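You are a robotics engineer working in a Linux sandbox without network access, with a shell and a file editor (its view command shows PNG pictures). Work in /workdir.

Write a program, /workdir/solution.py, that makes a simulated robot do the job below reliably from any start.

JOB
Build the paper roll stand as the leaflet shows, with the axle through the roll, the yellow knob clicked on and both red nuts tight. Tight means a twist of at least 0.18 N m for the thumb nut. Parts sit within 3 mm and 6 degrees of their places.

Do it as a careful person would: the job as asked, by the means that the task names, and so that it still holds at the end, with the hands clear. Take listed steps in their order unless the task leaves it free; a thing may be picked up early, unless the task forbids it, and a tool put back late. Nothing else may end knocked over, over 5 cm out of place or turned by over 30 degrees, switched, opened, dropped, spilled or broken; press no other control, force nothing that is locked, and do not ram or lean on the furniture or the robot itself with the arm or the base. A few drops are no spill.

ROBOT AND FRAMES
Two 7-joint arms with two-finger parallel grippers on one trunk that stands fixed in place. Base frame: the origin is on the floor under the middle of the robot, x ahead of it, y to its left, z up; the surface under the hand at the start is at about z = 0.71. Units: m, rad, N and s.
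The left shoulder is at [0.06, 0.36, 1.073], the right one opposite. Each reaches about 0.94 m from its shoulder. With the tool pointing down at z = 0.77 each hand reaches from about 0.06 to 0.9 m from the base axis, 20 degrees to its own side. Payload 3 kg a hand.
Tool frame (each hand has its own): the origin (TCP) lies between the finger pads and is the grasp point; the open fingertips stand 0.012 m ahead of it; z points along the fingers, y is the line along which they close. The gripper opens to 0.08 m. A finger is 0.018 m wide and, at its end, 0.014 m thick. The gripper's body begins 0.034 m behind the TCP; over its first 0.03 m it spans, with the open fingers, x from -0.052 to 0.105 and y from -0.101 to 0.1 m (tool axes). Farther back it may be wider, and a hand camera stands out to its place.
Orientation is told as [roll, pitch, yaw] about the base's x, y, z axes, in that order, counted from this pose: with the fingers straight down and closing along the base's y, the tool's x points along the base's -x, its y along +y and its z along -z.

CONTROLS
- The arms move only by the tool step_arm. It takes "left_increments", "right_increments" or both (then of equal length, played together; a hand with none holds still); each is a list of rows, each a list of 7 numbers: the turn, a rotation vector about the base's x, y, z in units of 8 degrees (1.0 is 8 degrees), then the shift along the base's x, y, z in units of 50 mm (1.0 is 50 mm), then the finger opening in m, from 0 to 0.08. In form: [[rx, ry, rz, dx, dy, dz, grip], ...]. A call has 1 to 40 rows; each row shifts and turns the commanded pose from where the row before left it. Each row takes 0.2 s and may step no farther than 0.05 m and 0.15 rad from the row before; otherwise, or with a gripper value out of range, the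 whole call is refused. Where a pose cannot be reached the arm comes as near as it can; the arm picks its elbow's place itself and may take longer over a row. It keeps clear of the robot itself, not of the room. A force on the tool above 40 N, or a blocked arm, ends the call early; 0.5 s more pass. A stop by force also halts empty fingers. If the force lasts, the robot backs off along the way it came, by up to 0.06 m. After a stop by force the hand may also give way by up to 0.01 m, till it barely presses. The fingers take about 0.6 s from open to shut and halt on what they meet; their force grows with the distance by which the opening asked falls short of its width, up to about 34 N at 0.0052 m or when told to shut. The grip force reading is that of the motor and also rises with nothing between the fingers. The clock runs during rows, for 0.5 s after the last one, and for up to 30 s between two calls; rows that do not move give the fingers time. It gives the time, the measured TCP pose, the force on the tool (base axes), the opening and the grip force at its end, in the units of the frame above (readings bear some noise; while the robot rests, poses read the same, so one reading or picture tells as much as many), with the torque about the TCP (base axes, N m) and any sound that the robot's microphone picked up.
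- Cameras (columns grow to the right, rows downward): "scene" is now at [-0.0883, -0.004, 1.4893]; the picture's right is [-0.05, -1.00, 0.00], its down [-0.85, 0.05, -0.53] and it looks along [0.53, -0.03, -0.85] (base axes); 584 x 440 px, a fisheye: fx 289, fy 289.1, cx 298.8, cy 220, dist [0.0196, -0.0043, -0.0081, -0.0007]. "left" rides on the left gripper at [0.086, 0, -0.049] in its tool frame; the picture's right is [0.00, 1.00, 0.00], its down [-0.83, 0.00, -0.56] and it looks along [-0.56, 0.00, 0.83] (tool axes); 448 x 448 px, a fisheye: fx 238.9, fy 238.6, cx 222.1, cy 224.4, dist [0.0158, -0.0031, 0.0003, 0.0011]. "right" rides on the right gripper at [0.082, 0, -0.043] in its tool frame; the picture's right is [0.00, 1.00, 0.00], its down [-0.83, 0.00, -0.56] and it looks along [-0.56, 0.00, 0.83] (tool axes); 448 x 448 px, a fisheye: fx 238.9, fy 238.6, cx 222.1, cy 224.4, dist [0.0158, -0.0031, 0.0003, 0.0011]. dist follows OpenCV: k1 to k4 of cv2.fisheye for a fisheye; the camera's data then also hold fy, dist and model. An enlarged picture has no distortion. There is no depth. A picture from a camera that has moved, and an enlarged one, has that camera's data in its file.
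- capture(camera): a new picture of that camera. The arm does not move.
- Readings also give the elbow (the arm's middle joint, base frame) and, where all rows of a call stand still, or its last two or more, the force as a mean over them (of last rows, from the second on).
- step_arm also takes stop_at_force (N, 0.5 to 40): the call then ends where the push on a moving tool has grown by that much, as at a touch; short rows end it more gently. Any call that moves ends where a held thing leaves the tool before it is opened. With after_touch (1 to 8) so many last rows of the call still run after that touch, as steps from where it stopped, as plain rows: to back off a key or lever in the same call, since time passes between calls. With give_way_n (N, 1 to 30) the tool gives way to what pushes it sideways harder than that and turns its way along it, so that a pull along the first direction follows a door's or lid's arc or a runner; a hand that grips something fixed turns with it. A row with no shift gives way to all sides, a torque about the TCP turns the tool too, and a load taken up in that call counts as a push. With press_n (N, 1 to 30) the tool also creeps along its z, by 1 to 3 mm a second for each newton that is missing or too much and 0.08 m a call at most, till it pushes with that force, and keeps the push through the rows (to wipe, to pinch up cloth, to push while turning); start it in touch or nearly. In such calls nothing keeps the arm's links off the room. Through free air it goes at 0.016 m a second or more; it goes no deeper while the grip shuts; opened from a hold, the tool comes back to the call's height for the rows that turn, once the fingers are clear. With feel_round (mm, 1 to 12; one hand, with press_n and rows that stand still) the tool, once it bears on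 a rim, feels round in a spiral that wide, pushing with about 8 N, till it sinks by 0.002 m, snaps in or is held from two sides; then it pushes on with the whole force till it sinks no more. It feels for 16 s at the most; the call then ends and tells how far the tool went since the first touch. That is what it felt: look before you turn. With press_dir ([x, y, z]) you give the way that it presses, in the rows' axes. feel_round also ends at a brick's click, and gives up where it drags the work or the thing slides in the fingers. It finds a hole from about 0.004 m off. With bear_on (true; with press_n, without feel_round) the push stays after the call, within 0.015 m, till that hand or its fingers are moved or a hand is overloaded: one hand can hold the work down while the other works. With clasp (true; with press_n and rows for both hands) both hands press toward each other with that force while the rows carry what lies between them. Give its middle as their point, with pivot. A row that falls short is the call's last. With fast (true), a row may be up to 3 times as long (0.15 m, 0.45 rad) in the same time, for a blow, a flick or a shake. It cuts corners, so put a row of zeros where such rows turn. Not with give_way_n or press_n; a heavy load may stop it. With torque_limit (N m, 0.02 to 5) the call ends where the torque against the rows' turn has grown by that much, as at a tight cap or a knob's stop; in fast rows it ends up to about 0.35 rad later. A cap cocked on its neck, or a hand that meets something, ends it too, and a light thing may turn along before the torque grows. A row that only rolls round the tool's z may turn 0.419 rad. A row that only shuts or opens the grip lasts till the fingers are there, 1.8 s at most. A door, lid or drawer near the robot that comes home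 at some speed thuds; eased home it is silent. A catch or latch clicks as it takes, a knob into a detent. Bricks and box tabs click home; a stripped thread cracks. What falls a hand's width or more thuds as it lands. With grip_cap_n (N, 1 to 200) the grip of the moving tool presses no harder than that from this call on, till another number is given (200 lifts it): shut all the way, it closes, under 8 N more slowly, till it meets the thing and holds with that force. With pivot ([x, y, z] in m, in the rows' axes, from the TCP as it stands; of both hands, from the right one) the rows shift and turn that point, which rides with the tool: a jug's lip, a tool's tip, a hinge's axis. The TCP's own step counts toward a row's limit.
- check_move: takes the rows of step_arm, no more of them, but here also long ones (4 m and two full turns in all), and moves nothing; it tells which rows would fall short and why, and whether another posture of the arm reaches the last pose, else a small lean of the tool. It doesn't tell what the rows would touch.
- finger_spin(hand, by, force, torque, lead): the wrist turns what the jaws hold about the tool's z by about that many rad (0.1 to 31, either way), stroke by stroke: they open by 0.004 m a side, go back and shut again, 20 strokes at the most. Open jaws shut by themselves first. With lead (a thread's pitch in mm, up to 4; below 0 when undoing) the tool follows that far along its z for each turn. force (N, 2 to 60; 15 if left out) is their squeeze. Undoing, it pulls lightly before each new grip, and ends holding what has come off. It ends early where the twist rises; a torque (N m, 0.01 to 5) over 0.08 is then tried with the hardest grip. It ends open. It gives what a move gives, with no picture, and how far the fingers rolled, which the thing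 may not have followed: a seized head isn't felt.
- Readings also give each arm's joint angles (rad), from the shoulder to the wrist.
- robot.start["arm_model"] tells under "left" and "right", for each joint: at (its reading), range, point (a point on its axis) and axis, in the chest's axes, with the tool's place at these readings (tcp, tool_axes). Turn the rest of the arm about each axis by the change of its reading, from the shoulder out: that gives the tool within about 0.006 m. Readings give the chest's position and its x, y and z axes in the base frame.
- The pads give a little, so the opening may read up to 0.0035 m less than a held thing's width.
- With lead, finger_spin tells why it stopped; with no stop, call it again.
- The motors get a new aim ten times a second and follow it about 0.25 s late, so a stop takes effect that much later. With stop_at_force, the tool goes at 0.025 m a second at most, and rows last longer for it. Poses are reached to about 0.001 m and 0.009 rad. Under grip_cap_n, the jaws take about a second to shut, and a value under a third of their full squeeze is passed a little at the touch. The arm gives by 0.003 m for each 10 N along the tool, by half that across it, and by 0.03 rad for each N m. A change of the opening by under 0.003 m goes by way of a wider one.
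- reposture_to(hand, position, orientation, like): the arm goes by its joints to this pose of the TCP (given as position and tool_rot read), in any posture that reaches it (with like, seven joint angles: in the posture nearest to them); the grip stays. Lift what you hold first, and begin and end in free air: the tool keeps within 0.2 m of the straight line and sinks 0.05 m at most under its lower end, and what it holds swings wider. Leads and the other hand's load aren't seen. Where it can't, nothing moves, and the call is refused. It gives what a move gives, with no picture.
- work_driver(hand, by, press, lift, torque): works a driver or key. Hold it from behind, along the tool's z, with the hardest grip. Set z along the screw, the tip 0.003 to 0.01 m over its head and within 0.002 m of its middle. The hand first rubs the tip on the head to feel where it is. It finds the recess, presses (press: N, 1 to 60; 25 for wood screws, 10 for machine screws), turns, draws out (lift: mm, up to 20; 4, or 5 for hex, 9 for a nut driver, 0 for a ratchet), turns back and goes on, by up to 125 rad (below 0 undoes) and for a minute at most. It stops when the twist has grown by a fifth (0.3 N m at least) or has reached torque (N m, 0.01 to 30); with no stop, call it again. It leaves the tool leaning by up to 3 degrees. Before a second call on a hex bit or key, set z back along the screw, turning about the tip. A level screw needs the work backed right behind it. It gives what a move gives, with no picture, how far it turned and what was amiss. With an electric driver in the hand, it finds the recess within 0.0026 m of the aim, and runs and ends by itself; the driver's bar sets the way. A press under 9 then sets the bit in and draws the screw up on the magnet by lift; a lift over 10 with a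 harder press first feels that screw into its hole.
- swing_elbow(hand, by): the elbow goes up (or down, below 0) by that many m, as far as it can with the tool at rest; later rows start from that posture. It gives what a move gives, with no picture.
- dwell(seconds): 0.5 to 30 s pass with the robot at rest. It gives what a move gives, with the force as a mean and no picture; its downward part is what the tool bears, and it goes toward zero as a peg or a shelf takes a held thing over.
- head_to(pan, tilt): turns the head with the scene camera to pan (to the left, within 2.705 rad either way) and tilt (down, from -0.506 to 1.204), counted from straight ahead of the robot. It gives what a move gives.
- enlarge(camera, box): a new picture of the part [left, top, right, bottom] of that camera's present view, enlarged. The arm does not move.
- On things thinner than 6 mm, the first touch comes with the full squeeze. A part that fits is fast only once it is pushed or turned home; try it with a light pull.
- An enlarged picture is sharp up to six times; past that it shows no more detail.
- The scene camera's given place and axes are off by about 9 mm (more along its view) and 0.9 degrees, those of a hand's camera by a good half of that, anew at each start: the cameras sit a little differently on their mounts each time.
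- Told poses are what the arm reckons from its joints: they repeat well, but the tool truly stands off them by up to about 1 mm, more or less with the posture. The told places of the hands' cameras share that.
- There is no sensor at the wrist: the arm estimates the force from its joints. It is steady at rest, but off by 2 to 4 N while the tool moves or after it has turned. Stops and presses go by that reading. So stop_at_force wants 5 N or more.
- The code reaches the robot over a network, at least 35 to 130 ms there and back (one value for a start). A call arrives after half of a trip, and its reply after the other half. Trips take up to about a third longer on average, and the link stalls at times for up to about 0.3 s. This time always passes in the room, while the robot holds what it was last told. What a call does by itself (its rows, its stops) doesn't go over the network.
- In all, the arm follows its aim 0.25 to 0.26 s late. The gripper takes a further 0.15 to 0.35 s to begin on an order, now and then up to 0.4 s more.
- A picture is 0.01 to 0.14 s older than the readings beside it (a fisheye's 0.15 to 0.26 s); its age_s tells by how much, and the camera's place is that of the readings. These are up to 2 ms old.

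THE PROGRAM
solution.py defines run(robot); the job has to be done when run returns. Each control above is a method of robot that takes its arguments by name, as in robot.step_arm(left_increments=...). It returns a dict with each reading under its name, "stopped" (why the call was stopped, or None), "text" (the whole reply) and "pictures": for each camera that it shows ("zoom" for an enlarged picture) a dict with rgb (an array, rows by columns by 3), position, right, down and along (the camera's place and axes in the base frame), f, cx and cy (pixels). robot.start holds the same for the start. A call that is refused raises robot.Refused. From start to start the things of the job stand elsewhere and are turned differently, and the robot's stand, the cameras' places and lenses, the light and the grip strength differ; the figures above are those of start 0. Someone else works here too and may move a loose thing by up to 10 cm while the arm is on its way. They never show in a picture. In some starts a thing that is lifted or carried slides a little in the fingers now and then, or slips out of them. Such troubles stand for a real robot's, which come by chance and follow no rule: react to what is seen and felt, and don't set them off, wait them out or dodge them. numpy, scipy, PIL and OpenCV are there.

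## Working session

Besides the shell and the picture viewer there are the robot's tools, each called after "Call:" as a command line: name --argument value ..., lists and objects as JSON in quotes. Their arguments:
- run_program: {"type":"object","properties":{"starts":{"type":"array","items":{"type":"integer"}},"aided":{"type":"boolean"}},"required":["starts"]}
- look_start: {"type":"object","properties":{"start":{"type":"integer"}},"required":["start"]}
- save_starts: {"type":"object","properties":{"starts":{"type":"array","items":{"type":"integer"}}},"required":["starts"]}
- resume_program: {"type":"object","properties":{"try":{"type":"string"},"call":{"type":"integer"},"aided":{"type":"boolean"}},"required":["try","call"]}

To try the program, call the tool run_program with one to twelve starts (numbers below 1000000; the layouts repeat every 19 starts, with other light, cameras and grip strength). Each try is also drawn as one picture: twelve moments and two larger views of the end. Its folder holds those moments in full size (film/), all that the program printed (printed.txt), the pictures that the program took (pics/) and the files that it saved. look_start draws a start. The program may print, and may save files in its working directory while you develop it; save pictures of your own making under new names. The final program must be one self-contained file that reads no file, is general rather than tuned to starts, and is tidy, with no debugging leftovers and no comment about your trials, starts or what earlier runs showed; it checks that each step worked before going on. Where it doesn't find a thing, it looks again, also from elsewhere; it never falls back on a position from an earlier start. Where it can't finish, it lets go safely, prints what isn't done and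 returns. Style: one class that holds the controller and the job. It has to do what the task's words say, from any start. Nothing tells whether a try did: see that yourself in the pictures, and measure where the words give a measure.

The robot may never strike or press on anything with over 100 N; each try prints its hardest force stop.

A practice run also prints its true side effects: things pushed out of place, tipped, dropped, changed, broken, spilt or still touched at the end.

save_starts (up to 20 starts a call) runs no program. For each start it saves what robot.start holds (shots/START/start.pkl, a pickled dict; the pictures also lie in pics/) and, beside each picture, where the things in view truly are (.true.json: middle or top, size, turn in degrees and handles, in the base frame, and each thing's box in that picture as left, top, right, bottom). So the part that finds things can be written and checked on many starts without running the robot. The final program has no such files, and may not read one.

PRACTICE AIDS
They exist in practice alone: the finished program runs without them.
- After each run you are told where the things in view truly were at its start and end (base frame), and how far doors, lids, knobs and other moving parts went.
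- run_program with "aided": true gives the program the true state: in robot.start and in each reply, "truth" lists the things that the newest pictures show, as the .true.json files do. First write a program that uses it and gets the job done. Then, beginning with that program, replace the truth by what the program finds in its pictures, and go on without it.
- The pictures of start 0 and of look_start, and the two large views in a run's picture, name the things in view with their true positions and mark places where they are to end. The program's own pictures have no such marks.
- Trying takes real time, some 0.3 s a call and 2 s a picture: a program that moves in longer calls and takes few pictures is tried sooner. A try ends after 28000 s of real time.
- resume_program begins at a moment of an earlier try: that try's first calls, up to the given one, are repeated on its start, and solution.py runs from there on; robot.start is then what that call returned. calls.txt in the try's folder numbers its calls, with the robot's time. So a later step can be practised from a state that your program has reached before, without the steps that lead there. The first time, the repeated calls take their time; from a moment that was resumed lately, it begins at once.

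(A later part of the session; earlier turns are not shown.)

```bash
cd /workdir && cat src/40_job.py; cat t.py dev.py build.py
```

```text
    # ------------------------------------------------------------ the job

    def survey(self):
        for hand in HANDS:
            self.park(hand)
        self.search("board")
        self.calibrate()
        self.search("small tray", "fork1", "fork2", "knob", "nut1", "nut2")
        self.search("large tray", "ledge", "bar", "axle", "roll")

    def hand_over(self, name):
        """The right hand offers a side piece so that the left can grip it from its forked end."""
        offer = at(0.45, -0.04, TABLE + 0.16) @ turn("z", 90) @ turn("y", -45)
        offer = offer @ turn("x", 0 if self.where[name][2, 2] > 0 else 180)
        grasp = FORK_GRASPS[0 if self.where[name][2, 2] > 0 else 1]
        self.go("right", offer @ inv(self.in_hand["right"]))
        self.set_grip("left", 0.074)
        self.go("left", self.where[name] @ grasp @ at(z=-0.06))
        self.measure({"left": self.corners(name)}, {name: LOOSE})
        self.move("left", self.where[name] @ grasp @ at(z=-0.035), speed=0.1)
        if not self.creep("left", self.where[name] @ grasp):
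            raise RuntimeError("the left hand bumped into the side piece")
        self.close_on("left", name, 0.054)
        self.let_go("right")
        self.move("right", self.aim["right"] @ at(z=-0.08))
        self.park("right")

    def mount_fork(self, name):
        if self.held["left"] != name:
            if self.held["right"] != name:
                lying = turn("x", 0 if self.where[name][2, 2] > 0 else 180)
                self.take("right", name, lying @ at(0.016, 0, 0.0085) @ down(), 0.054)
            self.hand_over(name)
        taken = [seat[0, 3] for seat in self.riders("board").values()]
        slots = [at(x, SLOT_Y * MM) for x in (-SLOT_X * MM, SLOT_X * MM) if x not in taken]
        slots.sort(key=lambda slot: apart(self.where["board"] @ slot, at(0.06, 0.36, TABLE))[0])
        seats = [slot @ turn("z", yaw) @ turn("y", -90) for slot in slots for yaw in (0, 180)]
        poses = [self.where["board"] @ seat @ at(0.019) @ inv(self.in_hand["left"]) for seat in seats]
        order = sorted(range(len(seats)), key=lambda i: (i // 2, self.heading("left", poses[i])[2]))
        seat = seats[order[self.choose("left", [poses[i] for i in order], ["board"])]]

        def target(gap=0.019):
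            return self.where["board"] @ seat @ at(gap)

        self.go("left", target(0.035) @ inv(self.in_hand["left"]))
        self.measure({"left": self.corners("board")}, {name: LOOSE, "board": BOARD})
        self.move("left", target() @ inv(self.in_hand["left"]), speed=0.05)
        self.line_up("left", target, {name: HELD, "board": BOARD / 2}, {"left": self.corners(name)}, [[-0.015, 0, 0]])
        self.press("left", 10, 2.4)
        if self.where[name][2, 3] - target(0)[2, 3] > 0.012:
            self.press("left", 12, feel_round=4)
        self.press("left", 12, 1)
        if self.where[name][2, 3] - target(0)[2, 3] > 0.002:
            raise RuntimeError(f"the {name} does not go down into its slot")
        self.let_go("left")
        self.move("left", self.aim["left"] @ at(z=-0.04))
        self.measure({"left": self.corners(name)}, {name: LOOSE / 2, "board": BOARD / 2})
        print('seated', show(inv(target(0)) @ self.where[name]))
        self.mounted[name] = "board", seat

    def put_aside(self, name):
        """Moves a nut or the knob to the most open place on the small tray."""
        others = np.vstack([self.corners(other) for other in self.where if other != name and "tray" not in other])
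        places = [self.where["small tray"] @ at(x, y, 0.004) for x in np.linspace(-0.06, 0.06, 5)
                  for y in np.linspace(-0.06, 0.06, 5)]
        place = max(places, key=lambda p: np.linalg.norm(others - p[:3, 3], axis=1).min())
        if self.held["right"] != name:
            self.take("right", name, at(z=0.016) @ down(), 0.028, UPRIGHT)
        poses = [at(*place[:3, 3]) @ turn("z", yaw) @ inv(self.in_hand["right"]) for yaw in YAWS]
        self.go("right", poses[self.choose("right", poses, ["small tray"])] @ at(z=-0.012))
        self.press("right", 5, 1.4)
        self.let_go("right")
        self.move("right", self.aim["right"] @ at(z=-0.05))

    def plan_slide(self):
        """A way for the board to lie crosswise between the trays, studs toward the robot, and what is in it."""
        board, footprint = self.where["board"], [box(-150, 150, -75, 75, -99, 99)]
        walls = np.vstack([self.corners(name) for name in ("large tray", "small tray", "ledge")])[::3]
        small = np.array([self.where[name][:3, 3] for name in SMALL])
        depth = self.where["large tray"][0, 3]
        middle = (self.corners("large tray")[:, 1].min() + self.corners("small tray")[:, 1].max()) / 2
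        plans = []
        for x, y, yaw, early in product(depth + np.arange(-0.09, 0.02, 0.015), middle + np.arange(-0.05, 0.051, 0.01),
                                        (-90, -80, -100), (1.0, 3.0)):
            shift, angle = np.array([x, y, board[2, 3]]) - board[:3, 3], wrap(yaw - yaw_of(board))
            way = [at(*shift * min(t * early, 1)) @ board @ turn("z", angle * max(1 - (1 - t) * (1 + early) / 2, 0))
                   for t in np.linspace(0, 1, 25)]
            gaps = np.array([distance(footprint, carry(inv(pose), np.vstack([small, walls]))) for pose in way[2::2]])
            hindering = [name for name, gap in zip(SMALL, gaps.min(0)) if gap < 0.03]
            cost = (-10 * min(gaps[:, len(SMALL):].min(), 0.02) + 0.02 * len(hindering) + 0.001 * abs(yaw + 90)
                    + 0.3 * abs(x - depth + 0.02) + 0.1 * abs(y - middle) + 5 * max(self.stretch(way[-1]) - 0.74, 0))
            plans.append((cost, way, hindering))
        return min(plans, key=lambda plan: plan[0])[1:]

    @staticmethod
    def stretch(board):
        """How far the left arm has to reach for the farther slot."""
        slots = carry(board, [[s * SLOT_X * MM, SLOT_Y * MM, 0] for s in (-1, 1)])
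        return np.linalg.norm(slots[:, :2] - [0.06, 0.36], axis=1).max()

    def turn_board(self):
        """Slides the board round by its mounted side piece, so that both hands can work on the axle's ends."""
        for _ in range(3):
            if abs(wrap(yaw_of(self.where["board"]) + 90)) < 18 and self.stretch(self.where["board"]) < 0.765:
                return
            way, hindering = self.plan_slide()
            for name in hindering:
                self.put_aside(name)
            self.park("right")
            name, seat = next(iter(self.riders("board").items()))
            lengths = []
            for grasp in FORK_GRASPS:
                yaws = np.array([self.heading("left", pose @ seat @ grasp)[::2] for pose in way])
                free = (yaws[:, 1] < WRIST) & (np.abs(np.diff(yaws[:, 0], prepend=yaws[0, 0])) < 90)
                lengths.append(np.cumprod(free).sum())
            self.take("left", name, FORK_GRASPS[np.argmax(lengths)], 0.054, LOOSE / 2)
            grip = inv(way[0]) @ at(z=0.0005) @ self.aim["left"]
            route = self.route("left", [pose @ grip for pose in way[:max(lengths)]], 0.012)
            arrived = self.play({"left": route + route[-1:] * 2}, stop_at_force=16)
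            self.where["board"] = self.where[name] @ inv(seat)
            self.let_go("left")
            self.move("left", self.aim["left"] @ at(z=-0.09))
            self.measure({"left": self.corners("board")}, {"board": BOARD * 2}, 0.012)
            if not arrived:
                raise RuntimeError("the board caught on something")
        raise RuntimeError("the board does not come round")

    def point_right(self, name):
        """Counts a part whose ends are alike as pointing the way the board does."""
        if self.where[name][1, 0] > 0:
            self.where[name] = self.where[name] @ turn("z", 180)

    def thread_roll(self):
        """Slides the axle through the roll as that lies on its tray, sighting along it."""
        if self.held["left"] != "axle":
            self.watch("left", self.where["roll"][:3, 3], [-90, -60, 0], 0.24, 30)
            self.measure({"left": self.corners("roll")}, {"roll": LYING})
            self.take("left", "axle", at(-0.0115, 0, 0.002) @ down(0, -12), 0.028)
        self.point_right("roll")

        def target(tip=-0.115, drop=0.0):
            """The axle in line with the roll, its tip at that place along it."""
            return level(self.where["roll"]) @ at(tip - AXLE, 0, -drop)

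        self.go("left", target(-0.125) @ inv(self.in_hand["left"]))
        self.measure({"left": None}, {"axle": doubt(3, 0.5, 3, 1, 3, 0.5)}, 0.01)
        self.move("left", target() @ inv(self.in_hand["left"]), speed=0.05)
        self.line_up("left", target, {"axle": HELD, "roll": doubt(0.5, 1, 1, 0.2, 0.2, 0.2)},
                     {"left": self.around("axle", 0.1, size=0.02)}, [[AXLE, 0, 0]], 0.001)
        if not self.creep("left", target(0.12) @ inv(target()) @ self.aim["left"], 0.04):
            raise RuntimeError("the axle does not go through the roll")
        self.measure({"left": self.around("axle", 0.02, size=0.04)},
                     {"axle": LOOSE / 3, "roll": doubt(4, 1, 1, 0.2, 0.2, 0.2)})
        self.creep("left", target(AXLE - 0.125, 0.003) @ inv(self.in_hand["left"]))
        self.let_go("left")
        self.move("left", self.aim["left"] @ at(z=-0.08))
        self.measure({"left": self.corners("axle")}, {"axle": LOOSE / 2, "roll": LYING / 2})
        self.where["roll"] = level(self.where["roll"])
        print('threaded', show(inv(level(self.where["roll"])) @ self.where["axle"]))
        self.mounted["axle"] = "roll", at(carry(inv(self.where["roll"]), self.where["axle"][:3, 3])[0], 0, -0.0035)

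    def mount_roll(self):
        if self.held["left"] != "roll":
            if "axle" not in self.mounted:
                self.thread_roll()
            self.take("left", "roll", at(0.015, 0, 0.003) @ down(), 0.056)

        def target(height=0.129):
            """The roll over the stand, with equal room to the side piece for its end and for the axle's head."""
            shift = np.clip(-(self.mounted["axle"][1][0, 3] + 0.125) / 2, -0.002, 0.002)
            return self.where["board"] @ at(shift, SLOT_Y * MM, height)

        self.go("left", target() @ inv(self.in_hand["left"]))
        self.watch("right", carry(self.where["board"], [0.06, 0.035, 0.07]), [45, 60, 30, 75], 0.3, 52)
        both = np.vstack([self.corners(name) for name in ("axle", "fork1", "fork2")])
        self.line_up("left", target, {"roll": HELD, "board": BOARD / 2}, {"left": None, "right": both}, ENDS, 0.001)
        if not self.creep("left", target(AXLE_Z - 0.002) @ inv(target()) @ self.aim["left"]):
            raise RuntimeError("the axle does not go down into the side pieces")
        self.let_go("left")
        self.move("left", self.aim["left"] @ at(z=-0.07))
        self.where["axle"] = self.where["axle"] @ at(z=0.005)
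        del self.mounted["axle"]
        self.measure({"left": None, "right": both}, {"roll": LOOSE / 2, "axle": LOOSE / 2, "board": BOARD / 2})
        for name, height in (("axle", AXLE_Z), ("roll", AXLE_Z - 0.0035)):
            print(name, show(inv(self.where["board"]) @ self.where[name]))
            self.mounted[name] = "board", at(carry(inv(self.where["board"]), self.where[name][:3, 3])[0], SLOT_Y * MM, height)
        self.park("right")

    def mount_knob(self):
        """The left hand holds the axle by its head while the right pushes the knob on."""
        self.park("left")
        if self.held["right"] != "knob":
            self.take("right", "knob", at(z=0.017) @ down(0, -15), 0.028, UPRIGHT)

        def target(gap=0.018):
            return self.where["axle"] @ at(AXLE + gap) @ turn("y", 90) @ turn("z", 0)

        self.go("right", self.bring("right", at(z=0.04) @ target(0.03)))
        self.move("right", self.bring("right", target()), speed=0.1)
        facing = yaw_of(self.where["board"]) + 90
        self.watch("left", target()[:3, 3], [facing, facing - 10, facing + 10], 0.27, 58)
        tip = self.around("axle", AXLE + 0.012, size=0.035)
        self.measure({"right": None, "left": tip}, {"knob": doubt(2, 2, 2, 0.3, 1.5, 0.1), "board": BOARD})
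        self.line_up("right", target, {"knob": doubt(1, 1, 1, 0.3, 1, 0.1), "axle": doubt(2, 0.5, 0.5, 0.1, 0.1, 0.1)},
                     {"right": tip, "left": tip}, [[0, 0, 0]], 0.0007)
        self.take("left", "axle", at(-0.0165) @ down(0, -30), 0.028, doubt(2, 0.5, 0.5, 0.1, 0.1, 0.1))

        def slide(hand, x, **options):
            """Moves what the hand holds along the axle to that place over the board."""
            along = x - carry(inv(self.where["board"]), self.where[self.held[hand]][:3, 3])[0]
            return self.creep(hand, at(*self.where["board"][:3, 0] * along) @ self.aim[hand], **options)

        slide("left", -AXLE_X + 0.001, speed=0.01)
        self.mark('knob1')
        slide("right", AXLE_X - 0.002, speed=0.012, force=15)
        clicked = "snap" in (self.reading.get("heard") or "")
        self.let_go("right")
        self.move("right", self.aim["right"] @ at(z=-0.04))
        if clicked:
            slide("left", -AXLE_X, speed=0.01)
        self.let_go("left")
        self.move("left", self.aim["left"] @ at(z=-0.04))
        self.mounted["axle"] = "board", at(-AXLE_X, SLOT_Y * MM, AXLE_Z)
        self.mounted["knob"] = "board", at(AXLE_X, SLOT_Y * MM, AXLE_Z) @ turn("y", 90)
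        self.follow(self.where)
        self.park("right")

    def mount_ledge(self):
        if self.held["left"] != "ledge":
            self.point_right("ledge")
            self.take("left", "ledge", at(-0.025, 0, 0.014) @ down(), 0.058)
        forks = sorted(("fork1", "fork2"), key=lambda name: self.mounted[name][1][0, 3])

        def target(height=PRONG_Z + 0.005):
            """The ledge with its windows over the prongs, however the side pieces lean."""
            left, right = (carry(self.where[name], [PRONG_Z, 0, 0]) for name in forks)
            yaw = np.degrees(np.arctan2(*(right - left)[1::-1]))
            return at(*((left + right) / 2 + [0, 0, height - PRONG_Z])) @ turn("z", yaw)

        self.go("left", self.bring("left", target(PRONG_Z + 0.02)))
        self.watch("right", carry(self.where["board"], [0.1, 0.035, 0.08]), [45, 60, 30, 75], 0.27, 52)
        self.measure({"left": None, "right": None}, {"ledge": LOOSE, "board": BOARD})
        self.move("left", self.bring("left", target()), speed=0.05)
        leaning = doubt(0.3, 0.5, 0.5, 0.3, 0.7, 0.3)
        self.line_up("left", target, {"ledge": HELD, "fork1": leaning, "fork2": leaning},
                     {"left": None, "right": self.around(forks[1], 0.07, size=0.05)}, ENDS, 0.0008)
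        self.mark('ledge1')
        self.creep("left", at(z=LEDGE_Z - PRONG_Z - 0.006) @ self.aim["left"], 0.01, 6)
        self.let_go("left")
        self.move("left", self.aim["left"] @ at(z=-0.07))
        self.measure({"left": None, "right": None}, {"ledge": LOOSE / 2, "board": BOARD / 2})
        print('ledge', show(inv(self.where["board"]) @ self.where["ledge"]))
        self.mounted["ledge"] = "board", at(0, SLOT_Y * MM, LEDGE_Z)

    def mount_bar(self):
        """Held by its end, clear of the stand, the bar goes over the far stud first and then over the near one."""
        far, near = [[STUD_X * MM, 0, 0]], [[-STUD_X * MM, 0, 0]]
        if self.held["left"] != "bar":
            self.point_right("bar")
            self.take("left", "bar", at(-0.136, 0, 0.0155) @ down(180, 50), 0.022)

        def target(height=STUD_Z + 0.004, tilt=1.5):
            return self.where["board"] @ at(STUD_X * MM, STUD_Y * MM, height) @ turn("y", tilt) @ at(-STUD_X * MM)

        self.go("left", self.bring("left", target(STUD_Z + 0.03)))
        self.watch("right", carry(target(), far[0]), [45, 60, 30, 75], 0.2, 40)
        self.measure({"left": None, "right": None}, {"bar": doubt(3, 1, 3, 0.3, 3, 0.5), "board": BOARD}, 0.01)
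        self.move("left", self.bring("left", target(STUD_Z + 0.012)), speed=0.05)
        self.mark('bar1')
        cameras = {"left": None, "right": self.around("bar", 0.12, size=0.035)}
        spreads = {"bar": doubt(1, 0.5, 1, 0.1, 1, 0.3), "board": BOARD / 2}
        self.line_up("left", lambda: target(STUD_Z + 0.008), spreads, cameras, far)
        self.creep("left", at(z=-0.012) @ self.aim["left"], 0.01, 6)
        self.line_up("left", lambda: target(STUD_Z - 0.004), spreads, cameras, near, 0.0007)
        self.creep("left", at(z=-0.008) @ self.aim["left"], 0.01, 6)
        self.creep("left", self.bring("left", target(0.0015, 0.2)), 0.01, 6)
        self.let_go("left", 0.01)
        self.move("left", self.aim["left"] @ at(z=-0.05))
        self.where["bar"] = target(0, 0)
        self.measure({"left": None, "right": None}, {"bar": doubt(1, 1, 1, 0.1, 0.5, 0.3), "board": BOARD / 2})
        print('bar', show(inv(self.where["board"]) @ self.where["bar"]))
        self.mounted["bar"] = "board", at(0, STUD_Y * MM)
        self.park("left")

    def at_stud(self, side, height, yaw):
        """A pose on the axis of the left or right stud, turned from facing the stand."""
        return self.where["board"] @ at(-SIDE[side] * STUD_X * MM, STUD_Y * MM, height) @ turn("z", 90 + yaw)

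    def nut_height(self, name):
        return self.where[name][2, 3] - self.where["board"][2, 3]

    def start_nut(self, name, side):
        """Sets a nut on a stud and gives it a first turn."""
        if self.held["right"] != name:
            self.take("right", name, at(z=0.016) @ down(), 0.027, UPRIGHT)
        first = STROKES[side][0]

        def target():
            return self.at_stud(side, STUD_Z + 0.012, first)

        self.go("right", self.bring("right", at(z=0.02) @ target()))
        self.measure({"right": None}, {"board": BOARD})
        self.move("right", self.bring("right", target()), speed=0.05)
        self.line_up("right", target, {name: doubt(1, 0.5, 0.5, 0.1, 0.5, 0.1), "board": BOARD / 2},
                     {"right": self.around(name, z=-0.015, size=0.045)}, [[0, 0, 0]], 0.0004)
        self.creep("right", at(z=-0.01) @ self.aim["right"])
        self.press("right", 5, 1)
        self.press("right", 4, 0.6, [self.bring("right", self.where[name] @ turn("z", -10 * k)) for k in range(1, 6)])
        if self.nut_height(name) > STUD_Z - 0.003:
            self.press("right", 6, 1, feel_round=3)
        print('nut', show(inv(self.where["board"]) @ self.where[name]))
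        if self.nut_height(name) > STUD_Z - 0.003:
            raise RuntimeError(f"the {name} does not go over its stud")
        self.let_go("right", 0.008)
        self.mounted[name] = "board", inv(self.where["board"]) @ self.at_stud(side, self.nut_height(name), 0)

    def stroke(self, hand, name, steps=1):
        """One turn of a nut with the hardest grip; returns the opening and the twist felt after each step."""
        first, last = STROKES[hand]
        height = 0.012 + max(self.nut_height(name), 0.014)
        self.move(hand, self.at_stud(hand, height, first) @ down(), settle=1)
        self.set_grip(hand, 0.0)
        felt = []
        for t in np.arange(1, steps + 1) / steps:
            goal = self.at_stud(hand, height - 0.0006 * t, first + (last - first) * t) @ down()
            arrived = self.play({hand: self.route(hand, [goal], 0.04) + [goal]})
            felt.append((self.opening(hand), self.reading[hand + "_wrist_torque"][2]))
            if not arrived or self.opening(hand) < 0.022:
                raise RuntimeError(f"the {name} cannot be turned")
        self.set_grip(hand, 0.036)
        return np.transpose(felt)

    def tighten(self, name, hand):
        """Runs a nut down, then turns on until the twist is high and the fingers ride over its corners."""
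        self.park(OTHER[hand])
        self.set_grip(hand, 0.04)
        start = self.at_stud(hand, 0.012 + max(self.nut_height(name), 0.014), STROKES[hand][0]) @ down()
        if apart(self.aim[hand], start)[0] > 0.02:
            self.go(hand, at(z=0.025) @ start)
            self.measure({hand: None}, {"board": BOARD})
            self.creep(hand, self.at_stud(hand, start[2, 3] - self.where["board"][2, 3], STROKES[hand][0]) @ down())
        for _ in range(12):
            self.measure({hand: self.around(name, size=0.04)}, {"board": BOARD / 2, name: doubt(0.2, 0.2, 2, 0.1, 0.1, 0.1)})
            self.mounted[name] = "board", inv(self.where["board"]) @ self.at_stud(hand, self.nut_height(name), 0)
            left = int((self.nut_height(name) - 0.0106) / 0.0002)
            print('height', self.nut_height(name) * 1000, left)
            for _ in range(min(left, 8)):
                self.stroke(hand, name)
            for _ in range(4 * (left <= 0)):
                openings, twists = self.stroke(hand, name, 9)
                print('  ', openings * 1000, twists)
                if (openings - np.minimum.accumulate(openings)).max() > 0.0011 and twists.max() > 0.3:
                    self.stroke(hand, name)
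                    self.move(hand, at(z=0.04) @ self.aim[hand])
                    return
        raise RuntimeError(f"the {name} does not get tight")
def main(s):
    s.survey(); s.mark('survey')
    s.mount_fork('fork1'); s.mark('fork1')
    s.turn_board(); s.mark('turn')
    s.mount_fork('fork2'); s.mark('fork2')
    s.mount_roll(); s.mark('roll')
    s.mount_knob(); s.mark('knob')
    s.mount_ledge(); s.mark('ledge')
    s.mount_bar(); s.mark('bar')
    for n,side in (('nut1','right'),('nut2','left')):
        s.start_nut(n,side); s.mark(n+'a')
        s.tighten(n,side); s.mark(n)
    for h in HANDS: s.park(h)
    print('DONE')

# ---- development hooks
import pickle, time, traceback, base64, zlib
np.set_printoptions(precision=2, suppress=True, linewidth=170)
def show(T): return f'{np.round(T[:3,3]*1000,1)} {np.round(Rotation.from_matrix(T[:3,:3]).as_euler("xyz",degrees=True),1)}'
def overlay(view, evidence):
    im=np.clip(view.rgb*min(2.0,150/np.percentile(view.rgb,75)),0,255).astype(np.uint8).copy()
    for e in evidence:
        if e.view is view:
            for u,t in zip(e.pixels,e.trust): cv2.circle(im,(int(u[0]*16),int(u[1]*16)),14,(0,255,0) if t>.5 else (255,0,255),-1,cv2.LINE_AA,4)
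    return im
STATE=None
class Spy:
    def __init__(s,r): s.r=r; s.start=r.start; s.Refused=r.Refused; s.n=0; s.loud=True
    def __getattr__(s,k):
        f=getattr(s.r,k)
        def g(**a):
            s.n+=1
            r=f(**a)
            opts={x:y for x,y in a.items() if 'increments' not in x}
            if k not in('capture','enlarge','check_move') and (opts or r.get('stopped') or 'Sound' in r['text'] or 'sound' in r['text'] or 'click' in r['text'] or 'out of reach' in r['text']):
                hs=[h for h in HANDS if h+'_increments' in a or a.get('hand')==h]
                extra=[l for l in r['text'].split('\n') if not l.startswith(('left_','right_','time_s','chest','head pan','truth','left joints','right joints'))]
                print(f' #{s.n} t={r["time_s"]:.0f} {k} {opts}',*[f'{h[0]} {np.array(r[h+"_position"])*1000} F{np.array(r[h+"_contact_force"]).round(1)} T{np.array(r[h+"_wrist_torque"])} o{r[h+"_opening"]*1000:.1f}' for h in hs],' '.join(extra)[:400])
            return r
        return g
class Dev(StandBuilder):
    views=[]; n=0; quiet=False; fits=[]
    def __init__(self,robot):
        robot=Spy(robot)
        if STATE:
            self.__dict__.update(pickle.loads(zlib.decompress(base64.b64decode(STATE)))); robot.n=self.calls
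            self.robot=robot
        else: super().__init__(robot)
    def mark(self,label):
        d={k:v for k,v in self.__dict__.items() if k not in('robot','evidence')}; d['calls']=self.robot.n
        d['lens']={h:{k:v for k,v in l.items() if k!='rgb'} for h,l in self.lens.items()}
        d['reading']={k:v for k,v in self.reading.items() if k not in('pictures','text','arm_model')}
        pickle.dump(d,open(f'mark_{label}.pkl','wb')); print(f'== {label} call {self.robot.n} t={self.reading["time_s"]:.0f}')
    def look(self,*a,**k):
        v=super().look(*a,**k); v.index=len(self.views); self.views.append(v); return v
    def spot(self,view,name,*a,**k):
        self.quiet=True; r=super().spot(view,name,*a,**k); self.quiet=False
        print(' spot',name,'view',view.index,show(self.where[name]) if r else None); return r
    def fit(self,views,spreads,*a,**k):
        before=dict(self.where); corr=dict(self.correction); self.evidence=[]
        r=super().fit(views,spreads,*a,**k)
        if not self.quiet:
            Dev.n+=1
            print(f' fit {Dev.n} #{self.robot.n} v{[v.index for v in views]}',' | '.join(f'{n} {r[n]:.2f} {show(inv(before[n])@self.where[n])}' for n in r))
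            cv2.imwrite(f'fit{Dev.n:03d}.jpg',np.hstack([overlay(v,self.evidence) for v in views])[:,:,::-1])
            self.fits.append(dict(views=[v.index for v in views],spreads=spreads,a=a,k=k,where=before,corr=corr,mounted=dict(self.mounted)))
        return r
    def dump(self):
        for v in self.views:
            v.contrast=None; v.lens={k:x for k,x in v.lens.items() if k!='rgb'}; v.rgb=cv2.imencode('.jpg',v.rgb,[1,97,cv2.IMWRITE_JPEG_SAMPLING_FACTOR,cv2.IMWRITE_JPEG_SAMPLING_FACTOR_444])[1]
        pickle.dump(dict(views=self.views,fits=self.fits,where=self.where,corr=self.correction,mount=self.mount),open('log.pkl','wb'))
def run(robot):
    s=Dev(robot)
    try: main(s)
    except Exception: traceback.print_exc(limit=-4,file=__import__('sys').stdout)
    s.dump()
"build.py            -> final solution.py;  build.py MAIN.py [mark.pkl] -> dev build (optionally resuming from a saved state)"
import sys,glob,base64,zlib,pickle
files=sorted(glob.glob('/workdir/src/[0-9]*.py'))
if len(sys.argv)>1: files=[f for f in files if not f.endswith('90_run.py')]
s=''.join(open(f).read() for f in files)
if len(sys.argv)>1:
    s+='\n'+open('/workdir/dev.py').read()+'\n'+open('/workdir/'+sys.argv[1]).read()
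    if len(sys.argv)>2:
        d=open(sys.argv[2],'rb').read(); s+=f'\nSTATE={base64.b64encode(zlib.compress(d))!r}\n'; print('resume at call',pickle.loads(d)['calls'])
open('/workdir/solution.py','w').write(s)
```

```bash
cd /workdir; cat off.py fs.py ps.py o5.py o6.py kin.py; ls runs; ls runs/023*
```

```text
"offline helpers: load source + logs"
import glob,pickle,json,sys,types
exec(''.join(open(f).read() for f in sorted(glob.glob('/workdir/src/[0-9]*.py')))+'\n'+open('/workdir/dev.py').read())
from sheet import sheet
START=pickle.load(open('/workdir/shots/0/start.pkl','rb'))
def load(path):
    l=pickle.load(open(path+'/log.pkl','rb'))
    for v in l['views']:
        if v.rgb.ndim<3: v.rgb=cv2.imdecode(v.rgb,1)
        v.contrast=contrast_image(v.rgb)
    s=StandBuilder(types.SimpleNamespace(start=START))
    return s,l
def refit(s,l,n,spreads=None):
    f=l['fits'][n-1]; s.where=dict(f['where']); s.correction=dict(f['corr']); s.mounted=dict(f.get('mounted',{}))
    return s.fit([l['views'][i] for i in f['views']],spreads or f['spreads'],*f['a'],**f['k'])
def truth(n):
    T={}
    for c in ('left','right','scene'):
        cur=json.load(open(f'/workdir/shots/{n%19}/pics/000_{c}.true.json'))['things']
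        for t in cur: T[(t['name'],tuple(t['centre']))]=t
    return list(T.values())
def tune(name,make,p,cases,steps=(.6,.3,.15)):
    "coordinate descent on shape parameters; cases = [(run,[fit numbers])]"
    L=[(load('runs/'+r),ns) for r,ns in cases]
    def score(p):
        SHAPES[name].solids=make(**p); tot=0
        for (s,l),ns in L:
            for n in ns:
                refit(s,l,n)
                for e in s.evidence:
                    if e.name.startswith(name): tot+=(e.strength*np.exp(-.5*(e.places/np.maximum(1,.00025*e.scale)[:,None])**2)).max(1)@e.length/e.length.sum()
        return tot
    best=score(p); print(name,round(best,3),p)
    for st in steps:
        for k in p:
            for sg in (1,-1):
                moved=False
                while (sc:=score(q:={**p,k:round(p[k]+sg*st,2)}))>best: best,p,moved=sc,q,True
                if moved: break
        print(name,round(best,3),p)
"fs.py RUN n1 n2 ... -> tmp/a.png of fit overlays"
import sys,cv2,numpy as np
from sheet import sheet
ims=[];lab=[]
for n in sys.argv[2:]:
    im=cv2.imread(f'runs/{sys.argv[1]}/fit{int(n):03d}.jpg')[:,:,::-1]
    for i in range(im.shape[1]//448): ims.append(im[:,i*448:i*448+448]); lab.append(n)
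sheet(ims,'tmp/a.png',min(4,len(ims)),448,lab)
"ps.py RUN fits(a,b) views(a,b) -> tmp/a.png"
exec(open('off.py').read())
r='runs/'+sys.argv[1]; ims=[]; lab=[]
for n in filter(None,sys.argv[2].split(',')):
    im=cv2.imread(f'{r}/fit{int(n):03d}.jpg')[:,:,::-1]
    for i in range(im.shape[1]//448): ims.append(im[:,i*448:i*448+448]); lab.append('f'+n)
if len(sys.argv)>3:
    s,l=load(r)
    for n in sys.argv[3].split(','):
        if int(n)<len(l['views']): ims.append(overlay(l['views'][int(n)],[])); lab.append('v'+n)
sheet(ims,'tmp/a.png',min(4,len(ims)),448 if len(ims)<5 else 360,lab)
exec(open('off.py').read())
ims=[]
for r,ns in [a.split(':') for a in sys.argv[1:]]:
    s,l=load('runs/'+r)
    for n in map(int,ns.split(',')):
        t0=time.time(); q=refit(s,l,n); f=l['fits'][n-1]
        print(r,n,f'{time.time()-t0:.2f}s',' | '.join(f'{k} {q[k]:.2f} {show(inv(f["where"][k])@s.where[k])}' for k in q))
        ims+=[overlay(l['views'][i],s.evidence) for i in f['views']]
sheet(ims,'tmp/a.png',min(4,len(ims)),448)
exec(open('off.py').read())
s=StandBuilder(types.SimpleNamespace(start=START))
s.__dict__.update(pickle.load(open('runs/015_start0/mark_ledge.pkl','rb')))
s.reading['left_opening']=.04
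print(show(s.where['bar']),show(s.where['large tray']))
for f in (0,180):
    p=s.where['bar']@turn('z',f)@at(-0.137, 0, 0.011) @ down(180, 50)
    print(show(p),s.heading('left',p),s.clearance('left',p,['bar'])*1000,s.clearance('left',p,['bar','large tray'])*1000)
    print([show(x) for x in s.way_over('left',p)])
import numpy as np,pickle,json
exec(open('lib0.py').read())
st=pickle.load(open('shots/0/start.pkl','rb')); AM=st['arm_model']; CH=np.array([0,0,1.073])
def rod(a,t):
    K=np.array([[0,-a[2],a[1]],[a[2],0,-a[0]],[-a[1],a[0],0]]); return np.eye(3)+np.sin(t)*K+(1-np.cos(t))*K@K
def fk(h,q):
    m=AM[h]; R=np.eye(3); t=CH.copy(); ax=[];pt=[]
    for a,p,d in zip(np.array(m['axis']),np.array(m['point']),q-np.array(m['at'])):
        a=a/np.linalg.norm(a); ax.append(R@a); pt.append(R@p+t); Q=rod(a,d); t=t+R@(p-Q@p); R=R@Q
    return R@m['tcp']+t,R@np.array(m['tool_axes']).T,np.array(ax),np.array(pt)
def ik(h,p,R,q,it=60):
    lo,hi=np.array(AM[h]['range']).T; lo=lo+.05; hi=hi-.05; q=np.array(q,float); mid=(lo+hi)/2; mid[1]=0; mid[3]=2
    for i in range(it):
        P,Q,ax,pt=fk(h,q); e=np.r_[p-P,.3*cv2.Rodrigues(R@Q.T)[0].ravel()]
        J=np.vstack([np.cross(ax,P-pt).T,.3*ax.T]); Ji=J.T@np.linalg.inv(J@J.T+1e-4*np.eye(6))
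        u=(q-mid)/(hi-lo)*2
        dq=Ji@e+(np.eye(7)-Ji@J)@(-.1*u**3-.05*q*[0,0,1,0,0,0,0])*(i<it-15); q=np.clip(q+dq*min(1,.4/abs(dq).max()),lo,hi)
    return q,np.linalg.norm(e),pt
def best(h,p,R):
    out=[]
    for q7 in (-2.5,-.8,1):
        for q5 in (-1,0,1):
            q,e,pt=ik(h,np.array(p),R,[0,0,0,2,q5,1,q7])
            if e<1e-3:
                lo,hi=np.array(AM[h]['range']).T; out.append((np.min(np.minimum(q-lo,hi-q)),q,pt))
    return max(out,key=lambda o:o[0]) if out else None
def lean(az,phi):
    "tool points down and toward azimuth az, leaning phi, camera on that side (top)"
    return Rz((az+180)*D)@Ry(phi*D)@R0
np.set_printoptions(precision=2,suppress=True,linewidth=150)
002_start0
003_start0
004_start0
005_start0
006_start0
006_start11
006_start13
006_start16
006_start3
006_start9
007_start0
008_start0
009_start0
010_start0
011_start0
012_start0
013_start0
014_start0
015_start0
016_start0
017_start0
018_start0
019_start0
020_start0
021_start0
022_start0
023_start0
023_start1
023_start2
023_start5
023_start6
023_start7
runs/023_start0:
calls.txt
film
film.png
fit001.jpg
fit002.jpg
fit003.jpg
fit004.jpg
fit005.jpg
fit006.jpg
fit007.jpg
fit008.jpg
fit009.jpg
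fit010.jpg
fit011.jpg
fit012.jpg
fit013.jpg
fit014.jpg
fit015.jpg
fit016.jpg
fit017.jpg
fit018.jpg
fit019.jpg
fit020.jpg
fit021.jpg
fit022.jpg
fit023.jpg
fit024.jpg
fit025.jpg
fit026.jpg
fit027.jpg
fit028.jpg
fit029.jpg
fit030.jpg
fit031.jpg
fit032.jpg
fit033.jpg
fit034.jpg
fit035.jpg
fit036.jpg
fit037.jpg
fit038.jpg
fit039.jpg
fit040.jpg
fit041.jpg
fit042.jpg
fit043.jpg
fit044.jpg
fit045.jpg
fit046.jpg
fit047.jpg
fit048.jpg
fit049.jpg
fit050.jpg
fit051.jpg
fit052.jpg
fit053.jpg
fit054.jpg
fit055.jpg
log.pkl
mark_bar1.pkl
mark_fork1.pkl
mark_fork2.pkl
mark_knob.pkl
mark_knob1.pkl
mark_ledge.pkl
mark_ledge1.pkl
mark_roll.pkl
mark_survey.pkl
mark_turn.pkl
pics
printed.txt
solution.py

runs/023_start1:
calls.txt
film
film.png
fit001.jpg
fit002.jpg
fit003.jpg
fit004.jpg
fit005.jpg
fit006.jpg
fit007.jpg
fit008.jpg
fit009.jpg
fit010.jpg
fit011.jpg
fit012.jpg
fit013.jpg
fit014.jpg
fit015.jpg
fit016.jpg
fit017.jpg
fit018.jpg
fit019.jpg
fit020.jpg
fit021.jpg
fit022.jpg
fit023.jpg
log.pkl
mark_fork1.pkl
mark_fork2.pkl
mark_survey.pkl
mark_turn.pkl
pics
printed.txt
solution.py

runs/023_start2:
calls.txt
film
film.png
fit001.jpg
fit002.jpg
fit003.jpg
log.pkl
mark_survey.pkl
pics
printed.txt
solution.py

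runs/023_start5:
calls.txt
film
film.png
fit001.jpg
fit002.jpg
fit003.jpg
fit004.jpg
fit005.jpg
fit006.jpg
fit007.jpg
fit008.jpg
fit009.jpg
fit010.jpg
fit011.jpg
fit012.jpg
fit013.jpg
fit014.jpg
fit015.jpg
fit016.jpg
fit017.jpg
fit018.jpg
log.pkl
mark_fork1.pkl
mark_fork2.pkl
mark_survey.pkl
mark_turn.pkl
pics
printed.txt
solution.py

runs/023_start6:
calls.txt
film
film.png
fit001.jpg
fit002.jpg
fit003.jpg
fit004.jpg
fit005.jpg
fit006.jpg
fit007.jpg
fit008.jpg
fit009.jpg
fit010.jpg
fit011.jpg
fit012.jpg
fit013.jpg
fit014.jpg
fit015.jpg
fit016.jpg
fit017.jpg
fit018.jpg
fit019.jpg
fit020.jpg
fit021.jpg
fit022.jpg
fit023.jpg
fit024.jpg
fit025.jpg
fit026.jpg
fit027.jpg
fit028.jpg
fit029.jpg
fit030.jpg
fit031.jpg
log.pkl
mark_fork1.pkl
mark_fork2.pkl
mark_roll.pkl
mark_survey.pkl
mark_turn.pkl
pics
printed.txt
solution.py

runs/023_start7:
calls.txt
film
film.png
fit001.jpg
fit002.jpg
fit003.jpg
fit004.jpg
fit005.jpg
fit006.jpg
fit007.jpg
fit008.jpg
fit009.jpg
fit010.jpg
fit011.jpg
fit012.jpg
fit013.jpg
fit014.jpg
fit015.jpg
fit016.jpg
fit017.jpg
fit018.jpg
fit019.jpg
fit020.jpg
fit021.jpg
fit022.jpg
fit023.jpg
fit024.jpg
fit025.jpg
fit026.jpg
fit027.jpg
fit028.jpg
fit029.jpg
fit030.jpg
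fit031.jpg
fit032.jpg
log.pkl
mark_fork1.pkl
mark_fork2.pkl
mark_roll.pkl
mark_survey.pkl
mark_turn.pkl
pics
printed.txt
solution.py
```

View /workdir/start0/pics/000_scene.png

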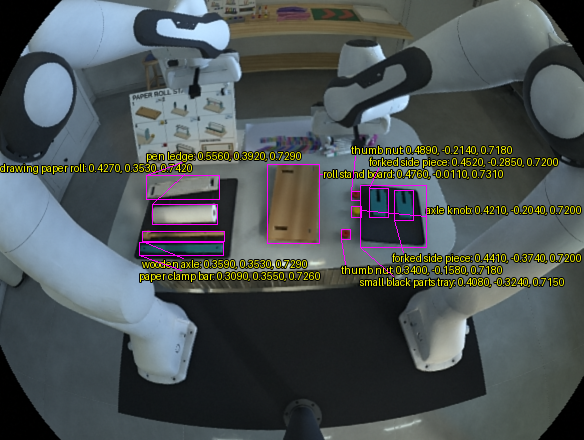

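```bash
cd /workdir && tail -n 32 runs/023_start1/printed.txt | cut -c1-260; echo; tail -n 22 runs/023_start5/printed.txt | cut -c1-260; python3 ps.py 023_start1 20,21,22,23
```

```text
   miss [[-0.59 -1.32  0.13]]
 fit 15 #104 v[25] fork2 0.83 [-0.2  0.5  0.1] [ 0.1 -0.1 -0.1] | board 0.85 [ 0.3 -0.1  0.1] [-0. -0. -0.]
   miss [[ 0.77  1.15 -0.89]]
 fit 16 #106 v[26] fork2 0.83 [ 0.2 -0.1  0. ] [-0.1  0.  -0. ] | board 0.85 [0.1 0.2 0. ] [-0. -0. -0.]
   miss [[-0.31  0.63  0.07]]
 #107 t=184 step_arm {'press_n': 10} l [618.  -27.3 807. ] F[-2.5  3.   8.7] T[-0.06  0.01 -0.06] o53.6 
 #108 t=186 step_arm {'press_n': 12} l [618.1 -27.6 806.9] F[-3.3  3.9 10.6] T[-0.09 -0.02 -0.02] o53.6 
 fit 17 #112 v[27] fork2 0.81 [-0.3 -0.4 -0.5] [ 0.1 -0.4  0.2] | board 0.89 [-0.2 -0.3  0. ] [-0.  -0.   0.2]
seated [-0.  -1.   0.5] [-0.4 -0.7  0.2]
== fork2 call 112 t=191
 fit 18 #115 v[28] roll 0.83 [ 3.6 -1.4 -2.7] [-0.   3.  -1.3]
 fit 19 #120 v[29] axle 0.85 [-1.7  0.3 -3. ] [0.  0.4 0.1]
 fit 20 #122 v[30] axle 0.81 [ 0.5 -0.3  0.3] [-0.  -0.2 -0. ]
 #124 t=206 step_arm {'stop_at_force': 9} l [475.3 625.9 731.7] F[-0.4 -0.2  0. ] T[-0.04 -0.09 -0.02] o45.6 
 fit 21 #127 v[31] axle 0.79 [-0.6 -0.5 -0.1] [-0.   0.4 -0.1]
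 fit 22 #130 v[32] axle 0.80 [ 1.  0. -0.] [-0.  -0.4  0.2] | roll 0.00 [0. 0. 0.] [-0.  0.  0.]
 fit 23 #130 v[32] axle 0.80 [ 0.9  0.  -0. ] [-0.  -0.4  0.2] | roll 0.00 [0. 0. 0.] [-0.  0.  0.]
Traceback (most recent call last):
  File "solution.py", line 1024, in mount_roll
    self.thread_roll()
    ~~~~~~~~~~~~~~~~^^
  File "solution.py", line 1007, in thread_roll
    self.line_up("left", target, {"axle": HELD, "roll": doubt(0.5, 1, 1, 0.2, 0.2, 0.2)},
    ~~~~~~~~~~~~^^^^^^^^^^^^^^^^^^^^^^^^^^^^^^^^^^^^^^^^^^^^^^^^^^^^^^^^^^^^^^^^^^^^^^^^^
  File "solution.py", line 850, in line_up
    self.measure(cameras, {part: spread / (1 + 2 * attempt) for part, spread in spreads.items()})
    ~~~~~~~~~~~~^^^^^^^^^^^^^^^^^^^^^^^^^^^^^^^^^^^^^^^^^^^^^^^^^^^^^^^^^^^^^^^^^^^^^^^^^^^^^^^^^
  File "solution.py", line 798, in measure
    raise RuntimeError(f"the {min(shares, key=shares.get)} is not where it was")
RuntimeError: the roll is not where it was

   miss [[ 0.31 -0.51  0.49]]
 fit 16 #102 v[23] fork2 0.74 [-0.  -0.1 -0. ] [ 0.  0. -0.] | board 0.82 [0.2 0.1 0. ] [ 0. -0. -0.]
   miss [[-0.37  0.58 -0.45]]
 #103 t=176 step_arm {'press_n': 10} l [ 534.5 -189.3  801.5] F[-2.5  5.6  8.4] T[ 0.14 -0.11  0.05] o53.5 
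 #104 t=178 step_arm {'press_n': 12} l [ 534.6 -189.5  801.4] F[-3.4  5.6 11.3] T[ 0.06 -0.05  0.09] o53.5 
 fit 17 #108 v[24] fork2 0.82 [-0.1  0.  -1.1] [ 0.2 -0.5  0.1] | board 0.89 [ 0.  -0.4  0. ] [-0.  -0.   0.2]
seated [ 0.1 -0.5  0.6] [ 0.1 -0.5  0.1]
== fork2 call 108 t=182
 fit 18 #111 v[25] roll 0.90 [-1.  -2.8 -3.5] [-0.   0.9 -0.4]
Traceback (most recent call last):
  File "solution.py", line 1024, in mount_roll
    self.thread_roll()
    ~~~~~~~~~~~~~~~~^^
  File "solution.py", line 997, in thread_roll
    self.take("left", "axle", at(-0.0115, 0, 0.002) @ down(0, -12), 0.028)
    ~~~~~~~~~^^^^^^^^^^^^^^^^^^^^^^^^^^^^^^^^^^^^^^^^^^^^^^^^^^^^^^^^^^^^^
  File "solution.py", line 830, in take
    self.where[name] = poses[self.choose(hand, [pose @ grasp for pose in poses], [name])]
                             ~~~~~~~~~~~^^^^^^^^^^^^^^^^^^^^^^^^^^^^^^^^^^^^^^^^^^^^^^^^
  File "solution.py", line 470, in choose
    raise RuntimeError(f"the {hand} hand has no way to get there")
RuntimeError: the left hand has no way to get there
```

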